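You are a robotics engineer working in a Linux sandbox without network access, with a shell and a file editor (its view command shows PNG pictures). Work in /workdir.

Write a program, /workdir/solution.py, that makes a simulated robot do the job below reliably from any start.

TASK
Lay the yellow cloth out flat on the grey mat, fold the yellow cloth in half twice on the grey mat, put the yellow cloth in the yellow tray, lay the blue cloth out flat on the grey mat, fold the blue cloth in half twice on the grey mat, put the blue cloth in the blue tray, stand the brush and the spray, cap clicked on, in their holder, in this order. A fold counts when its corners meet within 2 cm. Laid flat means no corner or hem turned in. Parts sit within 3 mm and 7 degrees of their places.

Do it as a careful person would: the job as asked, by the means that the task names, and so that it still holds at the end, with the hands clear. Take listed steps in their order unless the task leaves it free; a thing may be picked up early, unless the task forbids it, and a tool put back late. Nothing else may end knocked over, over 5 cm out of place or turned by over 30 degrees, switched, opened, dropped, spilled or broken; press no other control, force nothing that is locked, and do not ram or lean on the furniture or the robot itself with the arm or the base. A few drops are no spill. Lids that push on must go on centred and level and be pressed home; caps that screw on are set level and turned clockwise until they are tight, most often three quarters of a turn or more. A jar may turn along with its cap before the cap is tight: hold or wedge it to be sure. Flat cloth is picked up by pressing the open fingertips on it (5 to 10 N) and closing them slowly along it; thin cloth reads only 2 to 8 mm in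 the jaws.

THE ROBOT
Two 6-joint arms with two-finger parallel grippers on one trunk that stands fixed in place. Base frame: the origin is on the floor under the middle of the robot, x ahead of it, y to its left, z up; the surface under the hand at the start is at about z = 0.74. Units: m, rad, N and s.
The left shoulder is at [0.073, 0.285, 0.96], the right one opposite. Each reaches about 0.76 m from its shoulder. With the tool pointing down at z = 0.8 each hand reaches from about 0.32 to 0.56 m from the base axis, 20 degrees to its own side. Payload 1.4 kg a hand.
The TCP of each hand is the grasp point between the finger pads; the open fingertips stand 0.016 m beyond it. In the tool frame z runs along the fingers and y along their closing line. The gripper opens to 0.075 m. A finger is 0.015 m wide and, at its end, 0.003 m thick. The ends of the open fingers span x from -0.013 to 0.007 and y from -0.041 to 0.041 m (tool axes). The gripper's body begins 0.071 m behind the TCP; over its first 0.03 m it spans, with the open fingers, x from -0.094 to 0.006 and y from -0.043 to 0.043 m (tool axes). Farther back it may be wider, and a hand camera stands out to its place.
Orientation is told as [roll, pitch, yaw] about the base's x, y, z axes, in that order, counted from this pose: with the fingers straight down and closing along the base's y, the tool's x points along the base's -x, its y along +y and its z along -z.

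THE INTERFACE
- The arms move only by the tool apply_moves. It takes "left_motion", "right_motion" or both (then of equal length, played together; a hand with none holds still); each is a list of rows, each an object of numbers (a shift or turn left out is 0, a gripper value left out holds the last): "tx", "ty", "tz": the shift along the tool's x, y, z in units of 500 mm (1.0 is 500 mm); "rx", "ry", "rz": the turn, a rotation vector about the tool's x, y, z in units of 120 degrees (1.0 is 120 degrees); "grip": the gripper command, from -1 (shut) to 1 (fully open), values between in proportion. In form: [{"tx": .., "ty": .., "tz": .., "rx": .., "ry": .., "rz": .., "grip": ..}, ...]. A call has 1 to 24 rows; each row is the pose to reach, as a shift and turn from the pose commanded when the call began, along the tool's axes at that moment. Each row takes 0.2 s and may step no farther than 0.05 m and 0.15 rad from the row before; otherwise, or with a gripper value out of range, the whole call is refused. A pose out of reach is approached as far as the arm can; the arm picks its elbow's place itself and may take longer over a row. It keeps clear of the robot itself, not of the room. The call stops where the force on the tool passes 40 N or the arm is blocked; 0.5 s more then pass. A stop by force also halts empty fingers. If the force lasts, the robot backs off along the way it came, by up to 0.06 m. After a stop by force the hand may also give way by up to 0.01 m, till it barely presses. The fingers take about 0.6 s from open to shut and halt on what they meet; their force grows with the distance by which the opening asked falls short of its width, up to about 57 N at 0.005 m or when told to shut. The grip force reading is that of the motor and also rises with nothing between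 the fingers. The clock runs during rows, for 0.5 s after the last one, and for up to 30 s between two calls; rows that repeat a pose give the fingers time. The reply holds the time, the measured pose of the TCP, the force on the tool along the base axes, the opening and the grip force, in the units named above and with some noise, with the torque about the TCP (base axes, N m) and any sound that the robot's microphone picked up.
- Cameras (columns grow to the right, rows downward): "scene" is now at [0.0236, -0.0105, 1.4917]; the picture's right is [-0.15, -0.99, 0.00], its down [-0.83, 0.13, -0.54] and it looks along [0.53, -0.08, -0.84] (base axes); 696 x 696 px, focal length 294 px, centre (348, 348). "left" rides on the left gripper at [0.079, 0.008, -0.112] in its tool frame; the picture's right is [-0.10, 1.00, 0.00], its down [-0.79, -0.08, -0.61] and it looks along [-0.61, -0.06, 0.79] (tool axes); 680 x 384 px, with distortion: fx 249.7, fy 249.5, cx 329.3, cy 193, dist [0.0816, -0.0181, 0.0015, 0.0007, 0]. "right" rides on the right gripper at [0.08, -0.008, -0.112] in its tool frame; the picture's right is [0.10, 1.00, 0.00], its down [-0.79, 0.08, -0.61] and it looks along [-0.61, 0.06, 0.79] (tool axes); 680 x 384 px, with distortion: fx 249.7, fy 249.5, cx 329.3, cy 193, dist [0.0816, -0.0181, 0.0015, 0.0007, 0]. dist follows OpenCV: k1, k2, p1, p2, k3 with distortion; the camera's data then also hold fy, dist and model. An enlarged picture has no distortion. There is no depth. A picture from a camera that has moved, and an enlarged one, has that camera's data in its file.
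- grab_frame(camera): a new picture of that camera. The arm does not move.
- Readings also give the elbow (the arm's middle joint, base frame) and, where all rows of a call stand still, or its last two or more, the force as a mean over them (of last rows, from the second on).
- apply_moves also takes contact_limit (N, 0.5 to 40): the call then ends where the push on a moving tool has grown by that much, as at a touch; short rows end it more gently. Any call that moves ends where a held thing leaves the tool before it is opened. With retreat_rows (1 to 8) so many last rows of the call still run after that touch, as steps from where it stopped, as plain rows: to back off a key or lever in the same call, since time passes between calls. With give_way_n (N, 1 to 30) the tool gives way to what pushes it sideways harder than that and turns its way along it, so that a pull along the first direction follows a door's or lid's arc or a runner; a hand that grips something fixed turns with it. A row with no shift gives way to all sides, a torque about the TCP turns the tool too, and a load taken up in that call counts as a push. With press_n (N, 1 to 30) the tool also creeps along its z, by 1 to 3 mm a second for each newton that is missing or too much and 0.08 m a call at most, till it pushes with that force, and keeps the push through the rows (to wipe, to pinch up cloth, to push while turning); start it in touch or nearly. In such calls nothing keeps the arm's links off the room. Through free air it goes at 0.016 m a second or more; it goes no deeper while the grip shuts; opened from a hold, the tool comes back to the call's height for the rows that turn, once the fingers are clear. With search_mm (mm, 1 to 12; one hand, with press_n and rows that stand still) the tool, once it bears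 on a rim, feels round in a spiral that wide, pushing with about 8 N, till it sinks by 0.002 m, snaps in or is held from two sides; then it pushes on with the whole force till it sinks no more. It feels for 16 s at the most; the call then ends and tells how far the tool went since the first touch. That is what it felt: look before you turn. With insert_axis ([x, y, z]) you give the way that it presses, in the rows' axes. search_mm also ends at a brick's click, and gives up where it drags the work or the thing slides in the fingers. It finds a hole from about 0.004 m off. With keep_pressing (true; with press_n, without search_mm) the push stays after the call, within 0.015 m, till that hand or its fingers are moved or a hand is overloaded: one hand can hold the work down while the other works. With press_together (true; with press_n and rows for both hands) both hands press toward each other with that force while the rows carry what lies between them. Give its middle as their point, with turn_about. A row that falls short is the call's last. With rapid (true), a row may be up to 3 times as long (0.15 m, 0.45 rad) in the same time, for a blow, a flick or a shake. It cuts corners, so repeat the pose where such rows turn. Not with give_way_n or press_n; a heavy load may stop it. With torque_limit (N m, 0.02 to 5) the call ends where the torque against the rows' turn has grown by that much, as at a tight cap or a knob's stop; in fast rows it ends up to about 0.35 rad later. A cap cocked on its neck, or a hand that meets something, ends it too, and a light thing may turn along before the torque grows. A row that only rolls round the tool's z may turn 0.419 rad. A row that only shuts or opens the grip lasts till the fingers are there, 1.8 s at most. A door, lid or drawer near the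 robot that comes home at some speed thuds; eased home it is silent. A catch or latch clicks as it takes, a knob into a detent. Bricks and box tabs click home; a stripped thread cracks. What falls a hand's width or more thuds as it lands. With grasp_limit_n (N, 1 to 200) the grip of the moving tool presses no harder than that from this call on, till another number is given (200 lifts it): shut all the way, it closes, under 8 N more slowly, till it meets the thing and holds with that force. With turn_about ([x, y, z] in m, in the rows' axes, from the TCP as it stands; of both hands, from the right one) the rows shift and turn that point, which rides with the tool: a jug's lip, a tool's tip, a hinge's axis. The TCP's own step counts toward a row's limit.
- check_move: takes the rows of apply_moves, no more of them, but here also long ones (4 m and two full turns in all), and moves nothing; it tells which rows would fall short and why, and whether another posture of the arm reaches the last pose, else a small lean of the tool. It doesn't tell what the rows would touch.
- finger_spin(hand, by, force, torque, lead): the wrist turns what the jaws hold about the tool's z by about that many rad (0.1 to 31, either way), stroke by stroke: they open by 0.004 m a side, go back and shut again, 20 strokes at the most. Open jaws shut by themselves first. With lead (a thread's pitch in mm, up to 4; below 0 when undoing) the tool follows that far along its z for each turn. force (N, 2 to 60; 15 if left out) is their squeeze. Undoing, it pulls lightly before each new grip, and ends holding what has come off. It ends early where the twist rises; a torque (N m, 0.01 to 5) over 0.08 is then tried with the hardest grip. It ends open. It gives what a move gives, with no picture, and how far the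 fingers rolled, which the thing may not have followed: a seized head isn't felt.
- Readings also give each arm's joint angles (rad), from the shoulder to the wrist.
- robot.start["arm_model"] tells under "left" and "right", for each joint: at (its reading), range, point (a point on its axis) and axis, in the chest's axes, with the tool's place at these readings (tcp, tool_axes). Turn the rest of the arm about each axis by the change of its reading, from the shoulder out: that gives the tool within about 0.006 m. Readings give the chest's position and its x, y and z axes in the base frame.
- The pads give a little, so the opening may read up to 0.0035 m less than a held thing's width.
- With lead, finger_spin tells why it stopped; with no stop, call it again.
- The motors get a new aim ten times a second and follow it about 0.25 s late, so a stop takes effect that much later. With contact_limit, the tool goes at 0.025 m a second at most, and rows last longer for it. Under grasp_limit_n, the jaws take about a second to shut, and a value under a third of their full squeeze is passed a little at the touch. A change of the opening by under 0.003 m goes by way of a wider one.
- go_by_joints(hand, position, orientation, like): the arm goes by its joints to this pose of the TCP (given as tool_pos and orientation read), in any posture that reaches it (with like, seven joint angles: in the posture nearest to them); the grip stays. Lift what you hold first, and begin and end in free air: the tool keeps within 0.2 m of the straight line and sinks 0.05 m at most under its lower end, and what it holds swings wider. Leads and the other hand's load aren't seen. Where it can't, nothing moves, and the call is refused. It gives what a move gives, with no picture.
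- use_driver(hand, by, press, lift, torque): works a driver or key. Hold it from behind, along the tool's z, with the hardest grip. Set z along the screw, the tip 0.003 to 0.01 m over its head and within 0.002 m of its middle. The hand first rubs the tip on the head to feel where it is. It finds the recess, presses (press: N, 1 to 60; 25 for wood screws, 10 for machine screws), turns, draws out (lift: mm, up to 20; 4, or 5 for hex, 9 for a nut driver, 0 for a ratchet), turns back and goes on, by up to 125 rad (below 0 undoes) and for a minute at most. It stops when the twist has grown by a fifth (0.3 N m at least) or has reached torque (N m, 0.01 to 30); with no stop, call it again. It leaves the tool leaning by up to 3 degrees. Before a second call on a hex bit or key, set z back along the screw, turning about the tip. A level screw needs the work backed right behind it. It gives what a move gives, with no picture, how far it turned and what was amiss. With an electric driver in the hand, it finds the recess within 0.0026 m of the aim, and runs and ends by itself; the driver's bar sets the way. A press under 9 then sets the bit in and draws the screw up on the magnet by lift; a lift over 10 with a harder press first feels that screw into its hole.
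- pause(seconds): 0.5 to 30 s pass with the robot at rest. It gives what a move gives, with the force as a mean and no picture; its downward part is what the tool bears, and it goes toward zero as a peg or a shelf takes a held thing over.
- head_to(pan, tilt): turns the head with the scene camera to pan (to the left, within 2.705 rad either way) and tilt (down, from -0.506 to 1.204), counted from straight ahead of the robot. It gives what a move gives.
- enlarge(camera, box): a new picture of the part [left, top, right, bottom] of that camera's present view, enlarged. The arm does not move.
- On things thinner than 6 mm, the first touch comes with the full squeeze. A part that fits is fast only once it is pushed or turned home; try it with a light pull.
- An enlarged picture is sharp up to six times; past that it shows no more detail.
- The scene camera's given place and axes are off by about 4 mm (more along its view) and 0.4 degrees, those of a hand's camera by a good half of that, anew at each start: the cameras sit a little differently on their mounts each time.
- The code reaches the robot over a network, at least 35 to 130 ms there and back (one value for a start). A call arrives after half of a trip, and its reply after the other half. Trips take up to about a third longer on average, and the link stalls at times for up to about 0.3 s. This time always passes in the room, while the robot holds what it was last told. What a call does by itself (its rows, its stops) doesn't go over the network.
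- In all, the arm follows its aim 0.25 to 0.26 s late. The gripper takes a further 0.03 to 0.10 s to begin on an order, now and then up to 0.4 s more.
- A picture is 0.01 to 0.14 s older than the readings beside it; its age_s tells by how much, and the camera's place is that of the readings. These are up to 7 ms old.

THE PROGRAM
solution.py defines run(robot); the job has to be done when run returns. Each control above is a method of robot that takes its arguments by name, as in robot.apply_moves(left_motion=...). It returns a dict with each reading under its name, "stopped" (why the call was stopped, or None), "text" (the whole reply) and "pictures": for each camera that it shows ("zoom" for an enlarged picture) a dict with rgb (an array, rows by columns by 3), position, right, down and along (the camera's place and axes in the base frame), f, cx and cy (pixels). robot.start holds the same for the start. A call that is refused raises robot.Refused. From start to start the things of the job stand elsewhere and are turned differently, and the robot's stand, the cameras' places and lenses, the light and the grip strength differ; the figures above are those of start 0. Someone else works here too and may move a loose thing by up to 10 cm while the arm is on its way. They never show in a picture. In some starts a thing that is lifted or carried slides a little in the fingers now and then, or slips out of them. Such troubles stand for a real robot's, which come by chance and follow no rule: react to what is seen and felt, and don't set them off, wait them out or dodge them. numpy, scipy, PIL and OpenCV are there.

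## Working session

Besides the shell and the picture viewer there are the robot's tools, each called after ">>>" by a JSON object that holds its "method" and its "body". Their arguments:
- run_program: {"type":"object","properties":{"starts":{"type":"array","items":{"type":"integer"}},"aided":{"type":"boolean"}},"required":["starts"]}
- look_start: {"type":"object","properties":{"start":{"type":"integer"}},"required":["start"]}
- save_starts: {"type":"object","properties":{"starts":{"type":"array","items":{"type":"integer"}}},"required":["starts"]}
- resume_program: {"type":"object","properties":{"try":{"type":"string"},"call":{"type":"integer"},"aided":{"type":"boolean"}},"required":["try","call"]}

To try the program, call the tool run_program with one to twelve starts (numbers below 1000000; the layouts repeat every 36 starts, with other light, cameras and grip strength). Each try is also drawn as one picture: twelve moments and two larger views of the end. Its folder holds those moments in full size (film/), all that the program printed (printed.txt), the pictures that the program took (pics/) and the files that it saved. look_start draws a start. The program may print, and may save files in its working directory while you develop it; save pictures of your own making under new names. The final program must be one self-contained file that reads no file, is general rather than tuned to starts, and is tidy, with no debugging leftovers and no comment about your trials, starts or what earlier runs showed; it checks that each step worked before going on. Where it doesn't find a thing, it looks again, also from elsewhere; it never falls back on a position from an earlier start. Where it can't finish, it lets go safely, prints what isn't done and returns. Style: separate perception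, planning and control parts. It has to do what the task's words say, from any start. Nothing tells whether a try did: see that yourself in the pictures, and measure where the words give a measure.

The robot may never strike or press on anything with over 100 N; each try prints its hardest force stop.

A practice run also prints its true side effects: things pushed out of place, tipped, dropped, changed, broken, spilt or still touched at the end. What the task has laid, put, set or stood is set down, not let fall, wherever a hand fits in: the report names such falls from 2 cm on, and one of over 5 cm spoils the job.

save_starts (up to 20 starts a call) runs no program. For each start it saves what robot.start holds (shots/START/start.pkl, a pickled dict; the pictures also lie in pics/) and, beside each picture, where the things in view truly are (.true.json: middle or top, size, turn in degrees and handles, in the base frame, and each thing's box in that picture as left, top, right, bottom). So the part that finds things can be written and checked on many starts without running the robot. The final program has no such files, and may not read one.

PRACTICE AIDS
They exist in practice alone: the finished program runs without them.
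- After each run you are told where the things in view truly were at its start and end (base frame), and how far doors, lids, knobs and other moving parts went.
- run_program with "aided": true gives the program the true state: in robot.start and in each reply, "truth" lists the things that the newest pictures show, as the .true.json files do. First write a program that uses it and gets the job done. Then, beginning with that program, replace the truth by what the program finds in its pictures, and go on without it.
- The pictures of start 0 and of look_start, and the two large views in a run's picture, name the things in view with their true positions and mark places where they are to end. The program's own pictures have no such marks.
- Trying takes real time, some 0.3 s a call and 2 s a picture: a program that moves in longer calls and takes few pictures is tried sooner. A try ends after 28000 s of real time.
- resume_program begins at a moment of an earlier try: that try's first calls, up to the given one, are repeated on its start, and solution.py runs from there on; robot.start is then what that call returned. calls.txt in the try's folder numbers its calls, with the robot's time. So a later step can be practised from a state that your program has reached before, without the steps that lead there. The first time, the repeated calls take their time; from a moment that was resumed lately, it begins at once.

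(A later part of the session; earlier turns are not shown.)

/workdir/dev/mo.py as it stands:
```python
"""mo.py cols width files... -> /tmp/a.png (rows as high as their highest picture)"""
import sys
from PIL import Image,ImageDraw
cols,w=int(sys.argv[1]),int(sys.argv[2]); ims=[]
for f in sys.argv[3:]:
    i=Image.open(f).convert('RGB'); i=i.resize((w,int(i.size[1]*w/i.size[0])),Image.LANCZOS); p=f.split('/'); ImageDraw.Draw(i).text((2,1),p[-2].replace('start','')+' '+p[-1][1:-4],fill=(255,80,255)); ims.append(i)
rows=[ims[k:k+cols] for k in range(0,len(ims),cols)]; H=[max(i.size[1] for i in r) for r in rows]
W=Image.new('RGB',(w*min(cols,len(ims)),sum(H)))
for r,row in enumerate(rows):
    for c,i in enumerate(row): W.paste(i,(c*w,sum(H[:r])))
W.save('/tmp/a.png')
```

```bash
cd /workdir && sed -n 11,36p runs/049_start2/log.txt | cut -c1-210; echo; sed -n 25,72p runs/049_start13/log.txt | cut -c1-210; echo; sed -n 11,75p runs/049_start27/log.txt | cut -c1-210
```

```text
KNOCKED brush [#52 t=64.7 real=113]
look {'brush': 'err[0.5, 0.1, -1.0] tilt89', 'spray': 'err[1.2, -0.6, 0.0] tilt0', 'cap': 'err[-0.0, -0.6, 0.5] tilt0'} [#53 t=64.7 real=118]
 aside spray [ 0.5273 -0.1024  0.74  ] False
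  sight spray expected err[1.2, -0.6, 0.0] tilt0 seen ([-1.7, 3.2, 0.0], 'err[-0.4, 2.6, 0.0] tilt0', 1.0)
  sight spray expected err[-0.4, 2.6, 0.0] tilt0 seen ([0.2, -0.3, 0.0], 'err[-0.2, 2.3, 0.0] tilt0', 1.0)
 took spray [ 8.3 -0.4 46.5] [-0.201  0.003 -0.98 ] r [ 0.473 -0.333] z=29.9 tilt=0.3 w=30.5 g=54 F=[-0.  1.  2.] t=76.0 #61
 carried r [ 0.529 -0.101] z=59.6 tilt=0.1 w=30.5 g=55 F=[-12.  -6.  -1.] t=79.7 #62
  released [0.  0.9 0.5] r [ 0.529 -0.103] z=31.5 tilt=0.1 w=53.6 g=0 F=[ 4.  1. -0.] t=83.4 #65
look {'brush': 'err[0.5, 0.1, -1.0] tilt89', 'spray': 'err[1.8, -0.3, 0.0] tilt0', 'cap': 'err[0.0, -0.6, 0.5] tilt0'} [#68 t=88.0 real=169]
 aside cap [ 0.4273 -0.1024  0.74  ] False
  sight cap expected err[0.0, -0.6, 0.5] tilt0 seen ([-3.2, 1.3, 0.0], 'err[-3.1, 0.8, 0.5] tilt0', 1.0)
  sight cap expected err[-3.1, 0.8, 0.5] tilt0 seen ([0.2, -0.0, 0.0], 'err[-2.9, 0.8, 0.5] tilt0', 0.83)
 took cap [ 4.1 -0.3 21.7] [-0.196  0.004 -0.981] r [ 0.397 -0.276] z=4.8 tilt=0.1 w=22.1 g=55 F=[-2. -1.  1.] t=99.6 #76
 carried r [ 0.428 -0.104] z=34.5 tilt=-0.2 w=22.1 g=55 F=[-5. -3.  2.] t=102.4 #77
  released [ 0.2 -0.   0.1] r [ 0.43  -0.102] z=5.3 tilt=0.0 w=45.1 g=0 F=[ 0.  1. -0.] t=105.8 #80
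look {'brush': 'err[0.4, 0.1, -1.0] tilt89', 'spray': 'err[1.7, -0.3, 0.0] tilt0', 'cap': 'err[0.9, 0.3, 0.5] tilt0'} [#83 t=109.9 real=216]
 aside cap [ 0.5273 -0.1824  0.74  ] False
  sight cap expected err[0.9, 0.3, 0.5] tilt0 seen ([-2.8, 1.0, 0.0], 'err[-1.9, 1.2, 0.5] tilt0', 0.95)
  sight cap expected err[-1.9, 1.2, 0.5] tilt0 seen ([-0.2, -0.0, 0.0], 'err[-2.1, 1.2, 0.5] tilt0', 0.92)
 took cap [ 7.5  0.5 21.2] [-0.3    0.    -0.954] r [ 0.431 -0.098] z=5.6 tilt=0.0 w=22.5 g=55 F=[-3. -1.  1.] t=123.5 #93
 carried r [ 0.527 -0.178] z=33.8 tilt=0.2 w=22.2 g=55 F=[3. 2. 0.] t=126.5 #94
  released [-0.6  0.2 -0.5] r [ 0.531 -0.176] z=7.2 tilt=-0.7 w=45.3 g=0 F=[ 2.  1. -0.] t=130.2 #97
look {'brush': 'err[0.5, 0.2, -1.0] tilt89', 'spray': 'err[1.8, -0.3, 0.0] tilt0', 'cap': 'err[1.4, 0.4, 0.5] tilt0'} [#100 t=134.2 real=274]
FAILED the brush does not stand in the holder
look {'brush': 'err[0.5, 0.2, -1.0] tilt89', 'spray': 'err[1.8, -0.3, 0.0] tilt0', 'cap': 'err[1.4, 0.5, 0.5] tilt0'} [#101 t=134.2 real=280]
  sight cap expected err[1.4, 0.5, 0.5] tilt0 seen ([-0.9, 2.3, 0.0], 'err[0.5, 2.8, 0.5] tilt0', 0.8)

STEP OK [#76 t=90.9 real=176]
look {'brush': 'err[0.3, -0.2, -1.0] tilt0', 'spray': 'err[-0.6, -0.1, 0.0] tilt90', 'cap': 'err[0.2, -0.8, 0.5] tilt0'} [#77 t=90.9 real=179]
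 aside cap [ 0.5188 -0.0997  0.74  ] False
  sight cap expected err[0.2, -0.8, 0.5] tilt0 seen ([-5.5, 1.2, 0.0], 'err[-5.3, 0.3, 0.5] tilt0', 1.0)
  sight cap expected err[-5.3, 0.3, 0.5] tilt0 seen ([0.2, -0.6, 0.0], 'err[-5.1, -0.2, 0.5] tilt0', 0.75)
 took cap [ 3.3  0.5 20.9] [-0.192  0.001 -0.981] r [ 0.396 -0.223] z=4.5 tilt=-0.1 w=23.0 g=55 F=[-0. -1. -0.] t=105.8 #87
 carried r [ 0.522 -0.1  ] z=34.5 tilt=0.1 w=23.0 g=54 F=[-3. -1.  1.] t=108.6 #88
  released [0.4 0.2 0.2] r [ 0.523 -0.1  ] z=5.5 tilt=0.0 w=44.9 g=0 F=[ 1. -0.  0.] t=112.2 #91
look {'brush': 'err[0.3, -0.2, -1.0] tilt0', 'spray': 'err[-0.6, -0.1, 0.0] tilt90', 'cap': 'err[0.8, 0.2, 0.5] tilt0'} [#94 t=116.4 real=224]
 aside cap [ 0.4188 -0.0997  0.74  ] False
  sight cap expected err[0.8, 0.2, 0.5] tilt0 seen ([-0.6, 3.2, 0.0], 'err[0.2, 3.4, 0.5] tilt0', 1.0)
  sight cap expected err[0.2, 3.4, 0.5] tilt0 seen ([0.4, -0.1, 0.0], 'err[0.6, 3.2, 0.5] tilt0', 1.0)
 took cap [ 5.5 -1.  22.8] [-0.2    0.004 -0.98 ] r [ 0.525 -0.096] z=6.4 tilt=0.1 w=22.7 g=54 F=[-0. -1.  0.] t=130.2 #104
 carried r [ 0.419 -0.102] z=29.4 tilt=-0.0 w=22.7 g=54 F=[-4. -3.  0.] t=132.3 #105
  released [ 0.7  0.1 -0.3] r [ 0.424 -0.098] z=4.9 tilt=0.0 w=44.8 g=0 F=[ 1. -0.  1.] t=135.7 #108
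look {'brush': 'err[0.3, -0.2, -1.0] tilt0', 'spray': 'err[-0.5, 0.1, 0.0] tilt90', 'cap': 'err[0.7, -0.1, 0.5] tilt0'} [#111 t=139.9 real=273]
 aside cap [ 0.5188 -0.0997  0.74  ] False
  sight cap expected err[0.7, -0.1, 0.5] tilt0 seen ([-4.1, 0.2, 0.0], 'err[-3.4, 0.1, 0.5] tilt0', 0.87)
  sight cap expected err[-3.4, 0.1, 0.5] tilt0 seen ([0.5, -0.6, 0.0], 'err[-2.9, -0.5, 0.5] tilt0', 0.97)
 took cap [ 4.5  1.  21.2] [-0.199 -0.003 -0.98 ] r [ 0.425 -0.097] z=5.8 tilt=-0.1 w=23.1 g=54 F=[-2. -2.  0.] t=152.7 #120
 carried r [ 0.519 -0.099] z=34.5 tilt=0.1 w=23.1 g=54 F=[-6. -2.  0.] t=154.7 #121
  released [ 0.2 -0.4 -0.1] r [ 0.523 -0.097] z=7.4 tilt=0.0 w=45.1 g=0 F=[-2. -1. -0.] t=158.3 #124
look {'brush': 'err[0.3, -0.2, -1.0] tilt0', 'spray': 'err[-0.6, 0.0, 0.0] tilt90', 'cap': 'err[0.8, 0.3, 0.5] tilt0'} [#127 t=162.5 real=323]
FAILED the cap is not clicked on the spray
look {'brush': 'err[0.3, -0.2, -1.0] tilt0', 'spray': 'err[-0.5, 0.0, 0.0] tilt90', 'cap': 'err[0.8, 0.3, 0.5] tilt0'} [#128 t=162.5 real=327]
 aside cap [ 0.4188 -0.0997  0.74  ] False
  sight cap expected err[0.8, 0.3, 0.5] tilt0 seen ([-0.8, 3.6, 0.0], 'err[-0.0, 3.9, 0.5] tilt0', 1.0)
  sight cap expected err[-0.0, 3.9, 0.5] tilt0 seen ([0.7, -0.9, 0.0], 'err[0.7, 3.0, 0.5] tilt0', 1.0)
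 took cap [ 4.7 -0.  21.7] [-0.202 -0.002 -0.979] r [ 0.522 -0.095] z=5.3 tilt=-0.1 w=22.8 g=54 F=[-6. -4.  0.] t=176.2 #137
 carried r [ 0.42  -0.101] z=30.5 tilt=-0.0 w=22.8 g=54 F=[-0. -1.  2.] t=178.3 #138
  released [-0.4  0.5 -0.1] r [ 0.424 -0.1  ] z=5.1 tilt=-0.1 w=44.9 g=0 F=[1. 1. 0.] t=181.8 #141
look {'brush': 'err[0.3, -0.2, -1.0] tilt0', 'spray': 'err[-0.6, -0.1, 0.0] tilt90', 'cap': 'err[1.4, -0.9, -0.5] tilt3'} [#144 t=186.1 real=373]
 aside cap [ 0.5188 -0.0997  0.74  ] False
  sight cap expected err[1.4, -0.9, -0.5] tilt3 seen ([-4.6, 1.4, 0.0], 'err[-3.3, 0.5, -0.5] tilt3', 0.96)
  sight cap expected err[-3.3, 0.5, -0.5] tilt3 seen ([0.5, 0.1, 0.0], 'err[-2.8, 0.6, -0.5] tilt3', 0.82)
 took cap [ 5.2  0.8 22.1] [-0.203  0.005 -0.979] r [ 0.426 -0.099] z=5.7 tilt=0.1 w=23.1 g=55 F=[ 1. -0.  2.] t=196.3 #152
 carried r [ 0.52  -0.097] z=33.0 tilt=0.1 w=22.9 g=54 F=[-4. -1.  0.] t=198.3 #153
  released [0.5 0.5 0.3] r [ 0.523 -0.096] z=7.0 tilt=0.1 w=44.9 g=0 F=[-0. -0.  0.] t=201.7 #156
look {'brush': 'err[0.3, -0.2, -1.0] tilt0', 'spray': 'err[-0.6, 0.0, 0.0] tilt90', 'cap': 'err[1.1, -0.5, 0.5] tilt0'} [#159 t=206.0 real=410]
 aside cap [ 0.4188 -0.0997  0.74  ] False
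  sight cap expected err[1.1, -0.5, 0.5] tilt0 seen ([-0.6, 3.1, 0.0], 'err[0.5, 2.6, 0.5] tilt0', 1.0)
  sight cap expected err[0.5, 2.6, 0.5] tilt0 seen ([0.6, 0.0, 0.0], 'err[1.1, 2.6, 0.5] tilt0', 1.0)
 took cap [ 2.3  0.4 20.5] [-0.193  0.001 -0.981] r [ 0.516 -0.097] z=2.5 tilt=0.1 w=22.5 g=54 F=[-4. -1.  1.] t=217.3 #169
 carried r [ 0.419 -0.103] z=29.2 tilt=-0.0 w=22.5 g=54 F=[ 1.  0. -0.] t=219.3 #170
  released [-0.  -0.1  0. ] r [ 0.422 -0.1  ] z=2.9 tilt=-0.0 w=44.9 g=0 F=[ 0. -1. -0.] t=223.0 #173
look {'brush': 'err[0.3, -0.2, -1.0] tilt0', 'spray': 'err[-0.5, 0.1, 0.0] tilt90', 'cap': 'err[0.7, 0.3, 0.5] tilt0'} [#176 t=227.0 real=444]
FAILED the spray does not stand in the holder
look {'brush': 'err[0.3, -0.2, -1.0] tilt0', 'spray': 'err[-0.6, -0.2, 0.0] tilt90', 'cap': 'err[0.7, 0.3, 0.5] tilt0'} [#177 t=227.0 real=448]

KNOCKED cap [#50 t=66.7 real=122]
look {'brush': 'err[1.0, -1.0, 0.0] tilt0', 'spray': 'err[1.4, -0.2, 0.0] tilt0', 'cap': 'err[1.0, -1.0, 0.5] tilt0'} [#51 t=66.7 real=127]
  sight brush expected err[1.0, -1.0, 0.0] tilt0 seen ([-0.2, 1.3, 0.0], 'err[0.8, 0.3, 0.0] tilt0', 0.9)
  sight brush expected err[0.8, 0.3, 0.0] tilt0 seen ([0.4, -0.3, 0.0], 'err[1.1, 0.0, 0.0] tilt0', 0.91)
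 took brush [12.6  0.2 40.7] [-0.297 -0.001 -0.955] r [ 0.432 -0.331] z=25.9 tilt=-0.1 w=20.9 g=60 F=[ 2. -1.  0.] t=78.8 #61
 carried r [ 0.575 -0.332] z=55.8 tilt=-0.1 w=20.9 g=60 F=[14. -1. -0.] t=81.9 #62
  held brush expected err[-17.4, 1.5, -21.1] tilt3 seen None
  holder None
  hover [  0.9   1.  -22.9] r [ 0.578 -0.331] z=51.7 tilt=0.0 w=20.9 g=60 F=[-3.  0.  2.] t=84.6 #67
  hover [  3.3   0.4 -23.1] r [ 0.576 -0.33 ] z=52.0 tilt=0.0 w=20.9 g=60 F=[-0.  0.  2.] t=86.0 #68
  hover [ -1.9   0.4 -24. ] r [ 0.581 -0.33 ] z=52.9 tilt=0.0 w=20.2 g=60 F=[-4.  1.  2.] t=87.5 #69
  hover [  1.2   0.1 -23.1] r [ 0.578 -0.33 ] z=51.9 tilt=0.0 w=20.2 g=60 F=[-4.  0.  0.] t=89.3 #70
  down [ -1.    0.1 -22.1] r [ 0.58 -0.33] z=51.0 tilt=-0.1 w=20.2 g=60 F=[-3.  1.  9.] t=91.0 #71 err[6.0, 0.3, 1.1] tilt0
  held brush expected err[6.0, 0.3, 1.1] tilt0 seen ([0.1, 0.3, 0.0], 'err[6.1, 0.6, 1.1] tilt0', 0.9)
  held brush expected err[7.5, -0.8, 2.7] tilt0 seen ([0.4, 0.3, 0.0], 'err[7.9, -0.5, 2.7] tilt0', 0.91)
  holder None
  hover [  1.2  -0.1 -22.9] r [ 0.578 -0.33 ] z=51.8 tilt=0.3 w=20.2 g=60 F=[-4.  0.  1.] t=95.2 #79
  hover [  0.4  -0.2 -23.5] r [ 0.579 -0.33 ] z=52.4 tilt=0.0 w=20.2 g=60 F=[2. 0. 1.] t=96.6 #80
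  down [  1.2   0.1 -22.5] r [ 0.578 -0.33 ] z=51.4 tilt=-0.0 w=20.2 g=60 F=[-4. -0.  9.] t=98.3 #81 err[6.1, -0.8, 1.5] tilt0
  held brush expected err[6.1, -0.8, 1.5] tilt0 seen ([-0.5, -0.2, 0.0], 'err[5.6, -1.0, 1.5] tilt0', 0.91)
  held brush expected err[8.2, -0.3, 2.1] tilt1 seen ([-0.3, -0.6, 0.0], 'err[7.9, -0.8, 2.1] tilt1', 0.91)
  holder None
  hover [  0.5   0.2 -22.8] r [ 0.577 -0.33 ] z=51.7 tilt=0.0 w=20.2 g=60 F=[-8.  2.  0.] t=102.6 #89
  down [-5.4  0.4 -2.6] r [ 0.583 -0.33 ] z=31.5 tilt=-0.0 w=20.2 g=60 F=[-2. -1.  2.] t=104.2 #90 err[5.4, -0.9, 1.6] tilt1
  held brush expected err[5.4, -0.9, 1.6] tilt1 seen None
  released [0.  0.2 0.1] r [ 0.583 -0.33 ] z=31.7 tilt=0.1 w=44.0 g=0 F=[-1. -1. -0.] t=107.1 #94
look {'brush': 'err[2.3, -0.7, -1.0] tilt0', 'spray': 'err[1.4, -0.2, 0.0] tilt0', 'cap': 'err[0.9, -1.0, 0.5] tilt0'} [#97 t=111.4 real=229]
STEP OK [#97 t=111.4 real=229]
look {'brush': 'err[2.3, -0.7, -1.0] tilt0', 'spray': 'err[1.5, -0.4, 0.0] tilt0', 'cap': 'err[0.9, -1.1, 0.5] tilt0'} [#98 t=111.4 real=232]
  sight cap expected err[0.9, -1.1, 0.5] tilt0 seen ([-0.1, -0.5, 0.0], 'err[0.8, -1.6, 0.5] tilt0', 0.97)
  sight cap expected err[0.8, -1.6, 0.5] tilt0 seen ([0.5, 1.0, 0.0], 'err[1.4, -0.7, 0.5] tilt0', 0.93)
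 took cap [ 3.6 -0.6 22.4] [-0.194  0.002 -0.981] r [ 0.394 -0.436] z=6.3 tilt=0.0 w=22.8 g=60 F=[-2.  1.  1.] t=122.5 #106
 carried r [ 0.528 -0.375] z=118.1 tilt=0.1 w=22.8 g=60 F=[ 9. -2.  1.] t=126.0 #107
  held cap expected err[6.6, -0.1, 3.7] tilt1 seen ([-4.0, 0.3, 0.0], 'err[2.7, 0.2, 3.7] tilt1', 0.57)
  sight spray expected err[1.5, -0.4, 0.0] tilt0 seen ([3.7, 1.0, 0.0], 'err[5.1, 0.7, 0.0] tilt0', 0.84)
  collar [ 0.1 -0.2]
  hover [ -0.9   3.  -23.8] r [ 0.534 -0.376] z=95.7 tilt=0.1 w=22.8 g=59 F=[-5.  2.  2.] t=128.3 #112
  down [  0.5   2.9 -15.3] r [ 0.532 -0.376] z=87.2 tilt=0.1 w=22.8 g=60 F=[ 8. -1. 11.] t=130.0 #113 err[0.7, -0.4, 1.8] tilt1
  held cap expected err[0.7, -0.4, 1.8] tilt1 seen ([1.6, 0.8, 0.0], 'err[2.3, 0.4, 1.8] tilt1', 0.57)
   TRUE cap-spray [ 4. -2. 48.] 1 0
  held cap expected err[4.5, -1.2, 4.4] tilt2 seen ([-0.1, 0.4, 0.0], 'err[4.5, -0.8, 4.4] tilt2', 0.53)
  sight spray expected err[1.5, -0.4, 0.0] tilt0 seen ([6.4, 0.6, 0.0], 'err[7.9, 0.2, 0.0] tilt0', 0.86)
  collar [ 0.2 -0.1]
  hover [ -0.5   1.3 -28.5] r [ 0.536 -0.375] z=100.4 tilt=-0.1 w=22.8 g=60 F=[11. -2.  5.] t=134.5 #121
  down [ -3.    2.1 -28.1] r [ 0.538 -0.376] z=100.0 tilt=-0.1 w=22.8 g=61 F=[ 3. -1. 13.] t=136.3 #122 err[0.4, 0.1, 1.6] tilt2
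  held cap expected err[0.4, 0.1, 1.6] tilt2 seen ([1.2, -0.1, 0.0], 'err[1.6, -0.0, 1.6] tilt2', 0.53)
   TRUE cap-spray [ 8. -2. 61.] 2 2
  held cap expected err[-1.3, 0.6, -2.7] tilt1 seen None
  sight spray expected err[0.5, -0.4, 0.0] tilt0 seen ([7.6, 0.8, 0.0], 'err[8.0, 0.5, 0.0] tilt0', 0.84)
  collar [ 0.4 -0.3]
  hover [  2.    1.5 -21.4] r [ 0.534 -0.375] z=93.3 tilt=0.1 w=22.8 g=60 F=[-4.  1.  0.] t=140.6 #130
  down [  1.4   0.9 -15.4] r [ 0.534 -0.374] z=87.3 tilt=0.1 w=22.8 g=59 F=[ 4. -0.  8.] t=142.1 #131 err[1.4, -0.4, 1.9] tilt1
  held cap expected err[1.4, -0.4, 1.9] tilt1 seen ([1.9, -0.1, 0.0], 'err[3.3, -0.5, 1.9] tilt1', 0.57)
   TRUE cap-spray [ 4.  0. 48.] 1 0
  held cap expected err[4.5, -0.3, 3.0] tilt1 seen ([1.3, -0.0, 0.0], 'err[5.9, -0.3, 3.0] tilt1', 0.53)
  sight spray expected err[0.5, -0.4, 0.0] tilt0 seen ([7.6, 0.4, 0.0], 'err[8.0, 0.0, 0.0] tilt0', 0.84)
  collar [ 0.3 -0.3]
  hover [ -0.4   0.6 -23.3] r [ 0.537 -0.375] z=95.2 tilt=0.0 w=22.8 g=60 F=[0. 1. 2.] t=146.1 #139
  down [  0.2  -0.3 -16.2] r [ 0.537 -0.374] z=88.0 tilt=0.0 w=22.8 g=60 F=[ 4. -2.  9.] t=147.7 #140 err[3.3, -0.2, 1.7] tilt1
  held cap expected err[3.3, -0.2, 1.7] tilt1 seen ([0.4, -1.3, 0.0], 'err[3.7, -1.6, 1.7] tilt1', 0.57)
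   TRUE cap-spray [ 4.  0. 49.] 1 2
  held cap expected err[4.7, -0.4, 1.5] tilt1 seen ([2.8, -1.0, 0.0], 'err[7.5, -1.4, 1.5] tilt1', 0.53)
  sight spray expected err[0.5, -0.4, 0.0] tilt0 seen ([7.5, -0.3, 0.0], 'err[7.9, -0.6, 0.0] tilt0', 0.86)
  collar [ 0.3 -0.2]
  hover [  2.8  -1.2 -17. ] r [ 0.53  -0.373] z=88.8 tilt=-0.0 w=22.8 g=60 F=[ 4. -1.  2.] t=151.9 #148
```

```bash
cd /workdir && python3 dev/mo.py 4 400 runs/049_start18/d013* runs/049_start18/d015* runs/049_start18/d018* runs/049_start18/d020* $(ls runs/049_start11/d0[12]*jpg | head -8) 2>&1; ls runs/049_start11/d0[012]* | tr '\n' ' '; ls runs/049_start11/film
```

```text
runs/049_start11/d001_items.pk runs/049_start11/d002_sight_brush.jpg runs/049_start11/d003_sight_brush.pk runs/049_start11/d004_sight_brush.jpg runs/049_start11/d005_sight_brush.pk runs/049_start11/d006_held_brush.jpg runs/049_start11/d007_held_brush.pk runs/049_start11/d008_holder.pk runs/049_start11/d009_held_brush.jpg runs/049_start11/d010_held_brush.pk runs/049_start11/d011_items.pk runs/049_start11/d012_items.pk runs/049_start11/d013_sight_cap.jpg runs/049_start11/d014_sight_cap.pk runs/049_start11/d015_sight_cap.jpg runs/049_start11/d016_sight_cap.pk runs/049_start11/d017_held_cap.jpg runs/049_start11/d018_held_cap.pk runs/049_start11/d019_sight_spray.jpg runs/049_start11/d020_sight_spray.pk runs/049_start11/d021_items.pk runs/049_start11/d022_sight_cap.jpg runs/049_start11/d023_sight_cap.pk runs/049_start11/d024_sight_cap.jpg runs/049_start11/d025_sight_cap.pk runs/049_start11/d026_held_cap.jpg runs/049_start11/d027_held_cap.pk runs/049_start11/d028_sight_spray.jpg runs/049_start11/d029_sight_spray.pk 00_0s.png
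01_24s.png
02_53s.png
03_70s.png
04_101s.png
05_127s.png
06_177s.png
07_225s.png
08_283s.png
09_332s.png
10_418s.png
11_500s.png
```

View /tmp/a.png

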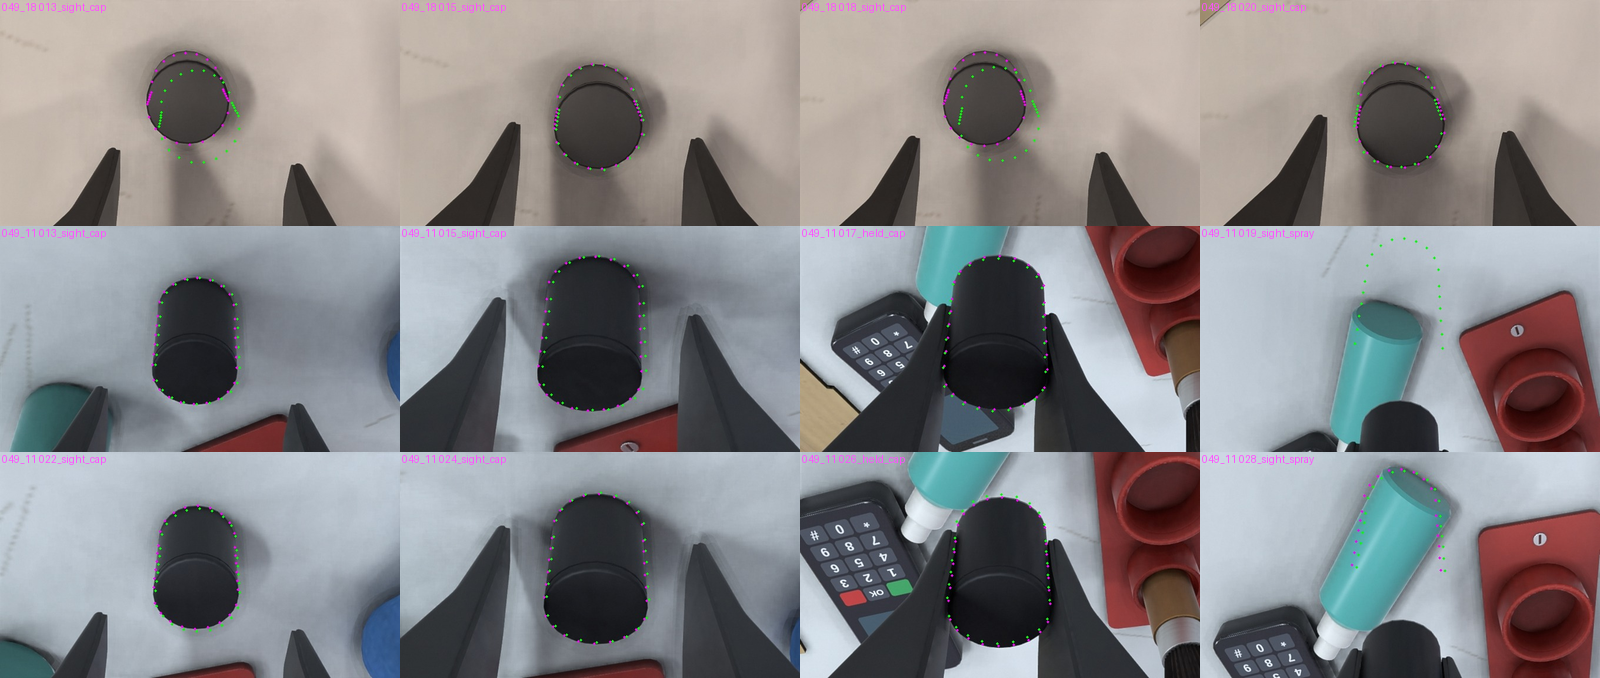

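```bash
cd /workdir && sed -n 76,153p runs/049_start27/log.txt | grep -E "TRUE|down|collar|holder|sight spray|released|look" | cut -c1-170; python3 dev/mo.py 4 400 $(ls runs/049_start27/d0[0-4]*jpg | sed -n 3,18p)
```

```text
  down [ -4.2   1.3 -27.5] r [ 0.537 -0.375] z=99.2 tilt=-0.0 w=22.8 g=60 F=[ 6. -1. 13.] t=155.2 #150 err[4.9, -2.0, 2.0] tilt2
   TRUE cap-spray [ 6.  0. 60.] 2 1
  sight spray expected err[-0.5, -0.4, 0.0] tilt0 seen ([7.6, -0.3, 0.0], 'err[7.1, -0.6, 0.0] tilt0', 0.86)
  collar [ 0.2 -0.1]
  down [ -0.8  -0.4 -15.1] r [ 0.533 -0.374] z=86.9 tilt=0.0 w=22.8 g=60 F=[ 0. -0.  9.] t=162.6 #160 err[2.1, 0.1, 1.6] tilt1
   TRUE cap-spray [ 3.  0. 48.] 1 0
  sight spray expected err[-0.5, -0.4, 0.0] tilt0 seen ([7.4, -1.2, 0.0], 'err[6.8, -1.6, 0.0] tilt0', 0.85)
  collar [ 0.1 -0.2]
  down [ -5.5   0.3 -28.1] r [ 0.542 -0.376] z=99.8 tilt=-0.0 w=22.8 g=60 F=[ 8. -0. 14.] t=168.7 #169 err[3.4, -1.4, 1.5] tilt3
   TRUE cap-spray [10. -1. 61.] 3 3
  sight spray expected err[-0.5, -0.4, 0.0] tilt0 seen ([8.8, -1.2, 0.0], 'err[8.2, -1.5, 0.0] tilt0', 0.85)
  collar [ 0.3 -0.2]
  down [ -2.2   0.6 -10.9] r [ 0.539 -0.376] z=82.7 tilt=-0.0 w=22.8 g=60 F=[ 2. -0.  2.] t=178.8 #181 err[2.0, -1.0, 2.4] tilt1
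   TRUE cap-spray [ 3. -1. 42.] 1 5
  sight spray expected err[-0.5, -0.4, 0.0] tilt0 seen ([8.7, -0.9, 0.0], 'err[8.2, -1.2, 0.0] tilt0', 0.86)
  collar [-0.3  0.1]
  down [ -1.7   0.5 -16.4] r [ 0.538 -0.376] z=88.1 tilt=-0.0 w=22.8 g=60 F=[ 3. -1.  7.] t=184.2 #190 err[4.7, -1.8, 1.9] tilt1
   TRUE cap-spray [ 4.  0. 49.] 1 2
  sight spray expected err[-1.5, -0.4, 0.0] tilt0 seen ([9.2, -1.4, 0.0], 'err[7.6, -1.7, 0.0] tilt0', 0.86)
  collar [ 0.3 -0.1]
  down [ -0.9   0.7 -16.1] r [ 0.537 -0.375] z=87.8 tilt=-0.0 w=22.8 g=60 F=[ 4. -1.  8.] t=189.8 #199 err[3.5, -2.5, 1.6] tilt1
   TRUE cap-spray [ 4.  0. 49.] 1 1
  released [-0.2  0.2  0. ] r [ 0.394 -0.436] z=6.1 tilt=-0.0 w=44.6 g=0 F=[-1.  0. -1.] t=198.4 #206
look {'brush': 'err[2.3, -0.7, -1.0] tilt0', 'spray': 'err[10.9, -8.3, 0.0] tilt0', 'cap': 'err[0.7, -0.8, 0.5] tilt0'} [#209 t=202.1 real=459]
  sight spray expected err[10.9, -8.3, 0.0] tilt0 seen None
  collar None
  released [-0.2 -0.4 -0.1] r [ 0.396 -0.436] z=5.5 tilt=-0.4 w=44.9 g=0 F=[-0.  0.  1.] t=223.5 #227
look {'brush': 'err[2.3, -0.7, -1.0] tilt0', 'spray': 'err[1.3, -0.6, 0.0] tilt0', 'cap': 'err[2.1, -2.1, -2.6] tilt0'} [#230 t=227.2 real=500]
  sight spray expected err[1.3, -0.6, 0.0] tilt0 seen ([0.2, 2.8, 0.0], 'err[1.5, 2.2, 0.0] tilt0', 1.0)
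  sight spray expected err[1.5, 2.2, 0.0] tilt0 seen ([0.8, -0.9, 0.0], 'err[2.3, 1.3, 0.0] tilt0', 1.0)
  released [-0.4 -0.2  0. ] r [ 0.522 -0.097] z=32.4 tilt=-0.1 w=53.6 g=0 F=[ 0.  0. -0.] t=247.2 #244
look {'brush': 'err[2.3, -0.7, -1.0] tilt0', 'spray': 'err[1.4, -0.8, 0.0] tilt2', 'cap': 'err[0.6, -0.7, 0.5] tilt0'} [#247 t=251.7 real=540]
look {'brush': 'err[2.3, -0.7, -1.0] tilt0', 'spray': 'err[1.3, -0.8, 0.0] tilt2', 'cap': 'err[0.3, -0.9, 0.5] tilt0'} [#248 t=251.7 real=543]
  sight spray expected err[1.3, -0.8, 0.0] tilt2 seen ([1.7, 2.7, 0.0], 'err[3.0, 2.0, 0.0] tilt2', 1.0)
  sight spray expected err[3.0, 2.0, 0.0] tilt2 seen ([2.4, -1.6, 0.0], 'err[5.4, 0.4, 0.0] tilt2', 1.0)
  holder (array([ 3.2, -0.1]), np.float64(-0.1))
  down [-1.7 -1.4  1.4] r [ 0.528 -0.328] z=29.1 tilt=0.1 w=30.7 g=60 F=[-4.  0.  2.] t=276.3 #268 err[3.8, 0.7, -2.4] tilt2
  released [0.1 0.  0.1] r [ 0.528 -0.329] z=29.7 tilt=0.1 w=53.6 g=0 F=[-5.  0. -1.] t=278.7 #272
look {'brush': 'err[2.3, -0.7, -1.0] tilt0', 'spray': 'err[0.8, -0.4, -1.0] tilt0', 'cap': 'err[0.5, -0.8, 0.5] tilt0'} [#275 t=283.0 real=596]
```

View /tmp/a.png

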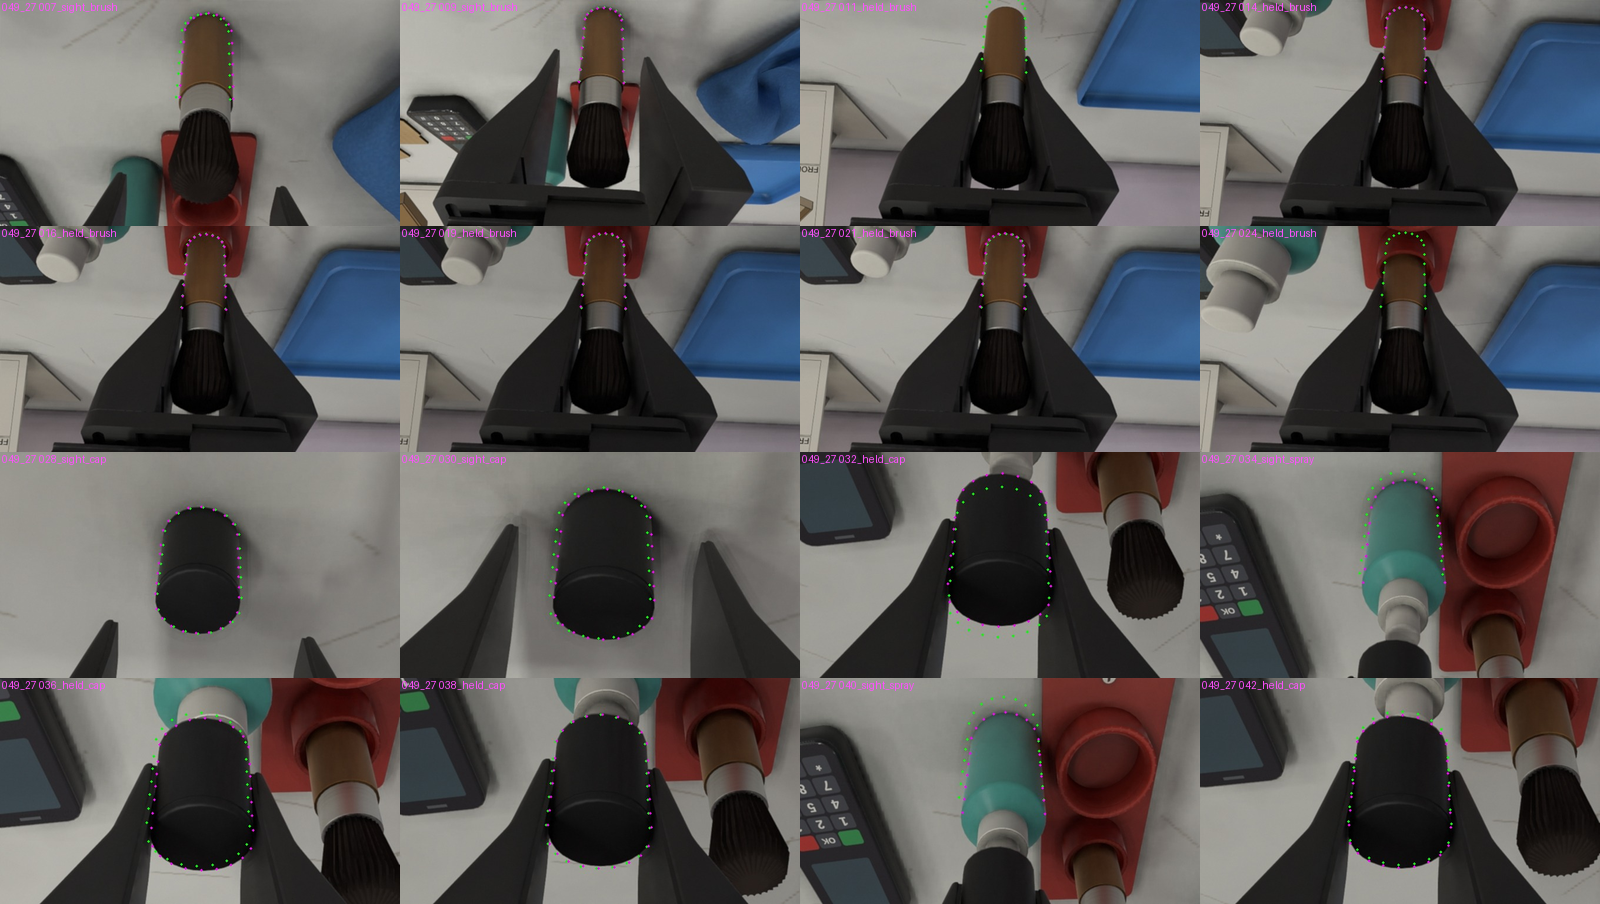

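```bash
cd /workdir && cat src/50_control.py
```

```text
# ----------------------------------------------------------------------------
# Control: moves, cameras and touches
# ----------------------------------------------------------------------------

ROW_TIME, MAX_ROWS = 0.2, 24
FREE_GRIP = 200.0  # the grasp limit that is none


def grip_value(opening):
    return float(np.clip(2 * opening / FULL_OPENING - 1, -1, 1))


class Motion:
    """Moves the hands between true poses, keeping track of what is commanded."""

    def __init__(self, robot):
        self.robot = robot
        self.reply = robot.start
        self.arms = {hand: Arm(hand) for hand in HANDS}
        self.command = {hand: self.reading(hand) for hand in HANDS}
        self.adrift = dict.fromkeys(HANDS, False)
        self.opening = {hand: FULL_OPENING if self.width(hand) > 0.07 else self.width(hand) for hand in HANDS}

    def call(self, name, **arguments):
        reply = getattr(self.robot, name)(**arguments)
        if "left_tool_pos" in reply:
            self.reply = reply
        return reply

    def reading(self, hand):
        turn = Rotation.from_euler("xyz", self.reply[hand + "_orientation"]).as_matrix()
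        return Pose(np.array(self.reply[hand + "_tool_pos"], float), turn @ POINTING_DOWN)

    def pose(self, hand):
        return self.arms[hand].true_pose(self.reading(hand))

    def width(self, hand):
        return self.reply[hand + "_gripper_width"]

    def squeeze(self, hand):
        return self.reply[hand + "_gripper_force"]

    def force(self, hand):
        return np.array(self.reply[hand + "_force"], float)

    def _rows(self, hand, steps):
        start, rows = self.command[hand], []
        for pose, opening in steps:
            shift = start.R.T @ (pose.p - start.p) / 0.5
            turn = rot_vector(start.R.T @ pose.R) / np.radians(120)
            values = map(float, (*shift, *turn, grip_value(opening)))
            rows.append(dict(zip(("tx", "ty", "tz", "rx", "ry", "rz", "grip"), values)))
        return rows

    def _short_rows(self, rows, scale):
        """The rows cut up so that none steps too far, each with the number of the row that it came from."""
        last, result = self.command, []
        for number, row in enumerate(rows):
            poses = {hand: self.arms[hand].within_reach(pose) for hand, (pose, _) in row.items()}
            count = 1 + int(max(max(norm(pose.p - last[hand].p) / 0.049, norm(rot_vector(last[hand].R.T @ pose.R)) / 0.147)
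                                for hand, pose in poses.items()) / scale)
            result += [(number, {hand: (last[hand].towards(pose, (k + 1) / count), row[hand][1]) for hand, pose in poses.items()})
                       for k in range(count)]
            last = poses
        return result

    def play(self, steps, persist=False, **options):
        """Run rows of (commanded pose, opening) per hand. Returns why they ended early, or None.

        With persist they go on after a row that falls short or in which the jaws come up empty.
        """
        rows = [{hand: way[min(k, len(way) - 1)] for hand, way in steps.items()} for k in range(max(map(len, steps.values())))]
        while rows:
            short = self._short_rows(rows, 3 if options.get("rapid") else 1)
            numbers, part = zip(*short[:MAX_ROWS])
            reply = self.call("apply_moves", **{hand + "_motion": self._rows(hand, [row[hand] for row in part])
                                                for hand in steps}, **options)
            cut = reply["stopped"] or " ".join(f"{key} {reply[key]}" for key in reply if "out of reach" in key)
            row = re.search(r"row (\d+)", cut)
            done = int(np.clip(int(row.group(1)), 1, len(part))) if row else len(part)
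            for hand in steps:
                self.command[hand], self.opening[hand] = part[done - 1][hand]
            for hand in HANDS:
                if reply["stopped"] or f"{hand} hand" in cut:
                    self.command[hand] = self.reading(hand)
                    self.adrift[hand] |= not reply["stopped"]
            if cut and not (persist and ("out of reach" in cut or "left the tool" in cut)):
                return cut
            rows = rows[numbers[done - 1] + 1:] if cut else [row for _, row in short[MAX_ROWS:]]
        return None

    def resume_command(self, hand):
        """In free air, command the pose anew if a row has fallen short or the hand is far from it."""
        if self.adrift[hand] or norm(self.lead(hand).p) > 0.025:
            command = self.command[hand]
            angles = Rotation.from_matrix(command.R @ POINTING_DOWN).as_euler("xyz")
            try:
                self.call("go_by_joints", hand=hand, position=command.p.tolist(), orientation=angles.tolist(),
                          like=list(self.reply[hand + "_joint angles"]))
                self.adrift[hand] = False
            except self.robot.Refused:
                pass

    def steps(self, ways, speed, openings=None, leads=None):
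        """Rows through the true poses in ways, all hands passing theirs together."""
        rows = {hand: [] for hand in ways}
        last, passed = dict(self.command), {hand: self.reading(hand) for hand in ways}
        for poses in zip(*ways.values()):
            aims = {hand: self.arms[hand].reading_for(pose) for hand, pose in zip(ways, poses)}
            goal = {hand: aim.led(leads[hand]) if leads else self.arms[hand].overcoming(passed[hand], aim)
                    for hand, aim in aims.items()}
            passed = aims
            count = max(max(norm(goal[hand].p - last[hand].p) / (speed * ROW_TIME),
                            norm(rot_vector(last[hand].R.T @ goal[hand].R)) / 0.14) for hand in ways)
            count = max(1, int(np.ceil(count)))
            for hand in ways:
                opening = (openings or {}).get(hand, self.opening[hand])
                rows[hand] += [(last[hand].towards(goal[hand], (k + 1) / count), opening) for k in range(count)]
            last.update(goal)
        return rows

    def move(self, ways, speed=0.22, openings=None, leads=None, **options):
        return self.play(self.steps(ways, speed, openings, leads), **options)

    def travel(self, ways, openings=None, **options):
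        """Go through these true poses in free air, turning the joints evenly."""
        rows = {hand: [] for hand in ways}
        last = {hand: self.arms[hand].joints(self.command[hand]) for hand in ways}
        for poses in zip(*ways.values()):
            goal = {hand: self.arms[hand].joints(self.arms[hand].reading_for(pose)) for hand, pose in zip(ways, poses)}
            for count in itertools.count(1):
                part = {hand: [self.arms[hand].chain(q)[0] for q in np.linspace(last[hand], goal[hand], count + 1)]
                        for hand in ways}
                if all(norm(b.p - a.p) < 0.06 and norm(rot_vector(a.R.T @ b.R)) < 0.24
                       for way in part.values() for a, b in zip(way, way[1:])):
                    break
            for hand in ways:
                rows[hand] += [(pose, (openings or {}).get(hand, self.opening[hand])) for pose in part[hand][1:]]
            last = goal
        for hand, way in rows.items():
            (end, opening), before = way.pop(), way[-1][0] if way else self.command[hand]
            way += [(before.towards(end, share), opening) for share in (0.55, 0.85, 1.0, 1.0)]
        return self.play(rows, rapid=True, **options)

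    def lead(self, hand):
        """How far the command is ahead of the reading."""
        command, reading = self.command[hand], self.reading(hand)
        return Pose(command.p - reading.p, command.R @ reading.R.T)

    def press(self, poses, force):
        """From just above, press down at these true poses. Returns the leads that keep the push."""
        lags = {hand: self.lead(hand) for hand in poses}
        leads = {hand: lags[hand].led(self.arms[hand].give(pose, -force * UP)) for hand, pose in poses.items()}
        rows = self.steps({hand: [pose] for hand, pose in poses.items()}, 0.1, leads=lags)
        for hand, pose in poses.items():
            touch, opening = rows[hand][-1]
            push = self.arms[hand].reading_for(pose).led(leads[hand])
            rows[hand] += [(touch, opening), (push, opening)]
        self.play(rows)
        return leads

    def settle(self, goals, reach=0.0015, turn=0.006, tries=4):
        """Push the commands on until the hands, which trail them, stand at these true poses."""
        goals = {hand: self.arms[hand].reading_for(pose) for hand, pose in goals.items()}
        for _ in range(tries):
            steps = {}
            for hand, goal in goals.items():
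                arm, now = self.arms[hand], self.reading(hand)
                if norm(goal.tip - now.tip) > reach or norm(rot_vector(goal.R @ now.R.T)) > turn:
                    q, aimed = arm.joints(now), arm.joints(self.command[hand])
                    error = np.clip(arm.joints(goal) - q, -0.03, 0.03)
                    lead = np.sign(error) * np.clip(np.sign(error) * (aimed - q), 0.6 * arm.LAG, 3 * arm.LAG)
                    aim = arm.chain(np.where(abs(error) > min(0.0012, reach), q + error + lead, aimed))[0]
                    steps[hand] = [(aim, self.opening[hand])]
            if not steps:
                return None
            cut = self.play(steps)
            if cut:
                return cut
        return None

    def grip(self, openings, rows=1, **options):
        """Take the jaws to these openings evenly, with the hands standing still."""
        return self.play({hand: [(self.command[hand], self.opening[hand] + (goal - self.opening[hand]) * (k + 1) / rows)
                                 for k in range(rows)] for hand, goal in openings.items()}, **options)


class Cameras:
    """Takes pictures and gives them their cameras' true poses."""

    def __init__(self, motion):
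        self.motion = motion
        self.correction = Pose(np.zeros(3), np.eye(3))
        self.wide, self.head = {}, None

    def _take(self, camera, name, **arguments):
        reply = self.motion.call(name, camera=camera, **arguments)
        view = View(next(iter(reply["pictures"].values())))
        if camera == "scene":
            view.pose = Pose(view.told.p + self.correction.p, self.correction.R @ view.told.R)
        else:
            view.pose = self.motion.arms[camera].true_camera(self.motion.reading(camera), view.told)
        return view

    def whole(self, camera):
        self.wide[camera] = self._take(camera, "grab_frame")
        return self.wide[camera]

    def enlarged(self, camera, box):
        return self._take(camera, "enlarge", box=[int(round(v)) for v in box])

    def scene(self, places, border=0.0, height=0.0):
        """An enlarged scene picture that holds these places on the table."""
        wide = self.wide["scene"]
        corners = [at(place + border * corner, z) for place in np.atleast_2d(places)
                   for corner in SQUARE for z in (0.0, height)]
        pixels = wide.project(corners)
        size = len(wide.rgb)
        half = float(np.clip(np.ptp(pixels, axis=0).max() / 2, size / 12, size / 2))
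        middle = np.clip((pixels.min(0) + pixels.max(0)) / 2, half, size - half)
        return self.enlarged("scene", [*(middle - half), *(middle + half)])

    def glance(self, find):
        """Turn the head this way and that until find(view) gives something, and turn it back."""
        pan, tilt = self.head
        for more_pan, more_tilt in ((0.0, 0.0), (0.4, -0.1), (-0.4, -0.1)):
            self.motion.call("head_to", pan=pan + more_pan, tilt=tilt + more_tilt)
            found = find(self.enlarged("scene", [140, 140, 556, 556]))
            if found:
                break
        self.motion.call("head_to", pan=pan, tilt=tilt)
        return found

    def close_up(self, hand, points):
        """An enlarged picture from a hand that holds these points."""
        wide = self.whole(hand)
        pixels, size = wide.project(points), np.array(wide.rgb.shape[1::-1])
        half = size / 2 * np.clip((np.ptp(pixels, axis=0) / size).max(), 0.25, 0.7)
        middle = np.clip((pixels.min(0) + pixels.max(0)) / 2, half, size - half)
        return self.enlarged(hand, [*(middle - half), *(middle + half)])


def by_hand(way):
    """A list of poses per hand, from a list of steps that each give every hand's pose."""
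    return {hand: [step[hand] for step in way] for hand in way[0]}


class Hands:
    """Takes the hands between their parking places and the work."""

    def __init__(self, motion, cameras, room):
        self.motion, self.cameras, self.room = motion, cameras, room

    def approach(self, poses, openings=None):
        """Whether the hands got from their parking places to these poses."""
        via = self.room.way_in(poses)
        if via is None: DBG(' APPROACH no way')  #DEV
        if via is None or self.motion.travel(by_hand(via + [poses]), openings, persist=True):
            return False
        for hand in poses:
            self.motion.resume_command(hand)
        if any(norm(self.motion.pose(hand).tip - pose.tip) > 0.02 for hand, pose in poses.items()): DBG(' APPROACH off', [((self.motion.pose(hand).tip - pose.tip) * 1e3).round() for hand, pose in poses.items()])  #DEV
        return all(norm(self.motion.pose(hand).tip - pose.tip) < 0.035 for hand, pose in poses.items())

    def park(self, hands, rise=0.0):
        motion, poses = self.motion, {hand: self.motion.pose(hand) for hand in hands}
        if rise:
            poses = {hand: self.room.raised(hand, pose, rise * UP) or pose.moved(rise * UP) for hand, pose in poses.items()}
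            motion.move(by_hand([poses]), speed=0.15, persist=True)
        parked, via = {hand: parking_pose(hand) for hand in hands}, self.room.way_in(poses)
        if via is None and len(hands) > 1:
            for hand in sorted(hands, key=lambda hand: poses[hand].p[0]):
                self.park([hand])
            return
        motion.travel(by_hand((via or []) + [parked]), persist=True)
        for hand in hands:
            motion.resume_command(hand)

    def stand_down(self):
        """Set down whatever a hand still holds, and park both."""
        for hand in HANDS:
            if self.motion.opening[hand] == 0:
                pose = self.motion.pose(hand)
                if self.motion.width(hand) > 0.0005:
                    self.motion.move({hand: [pose.moved((TABLE + 0.01 - pose.tip[2]) * UP)]}, speed=0.05, contact_limit=6)
                self.motion.grip({hand: PINCH_OPENING})
            if norm(self.motion.pose(hand).p - parking_pose(hand).p) > 0.03:
                self.park([hand], 0.06)
```

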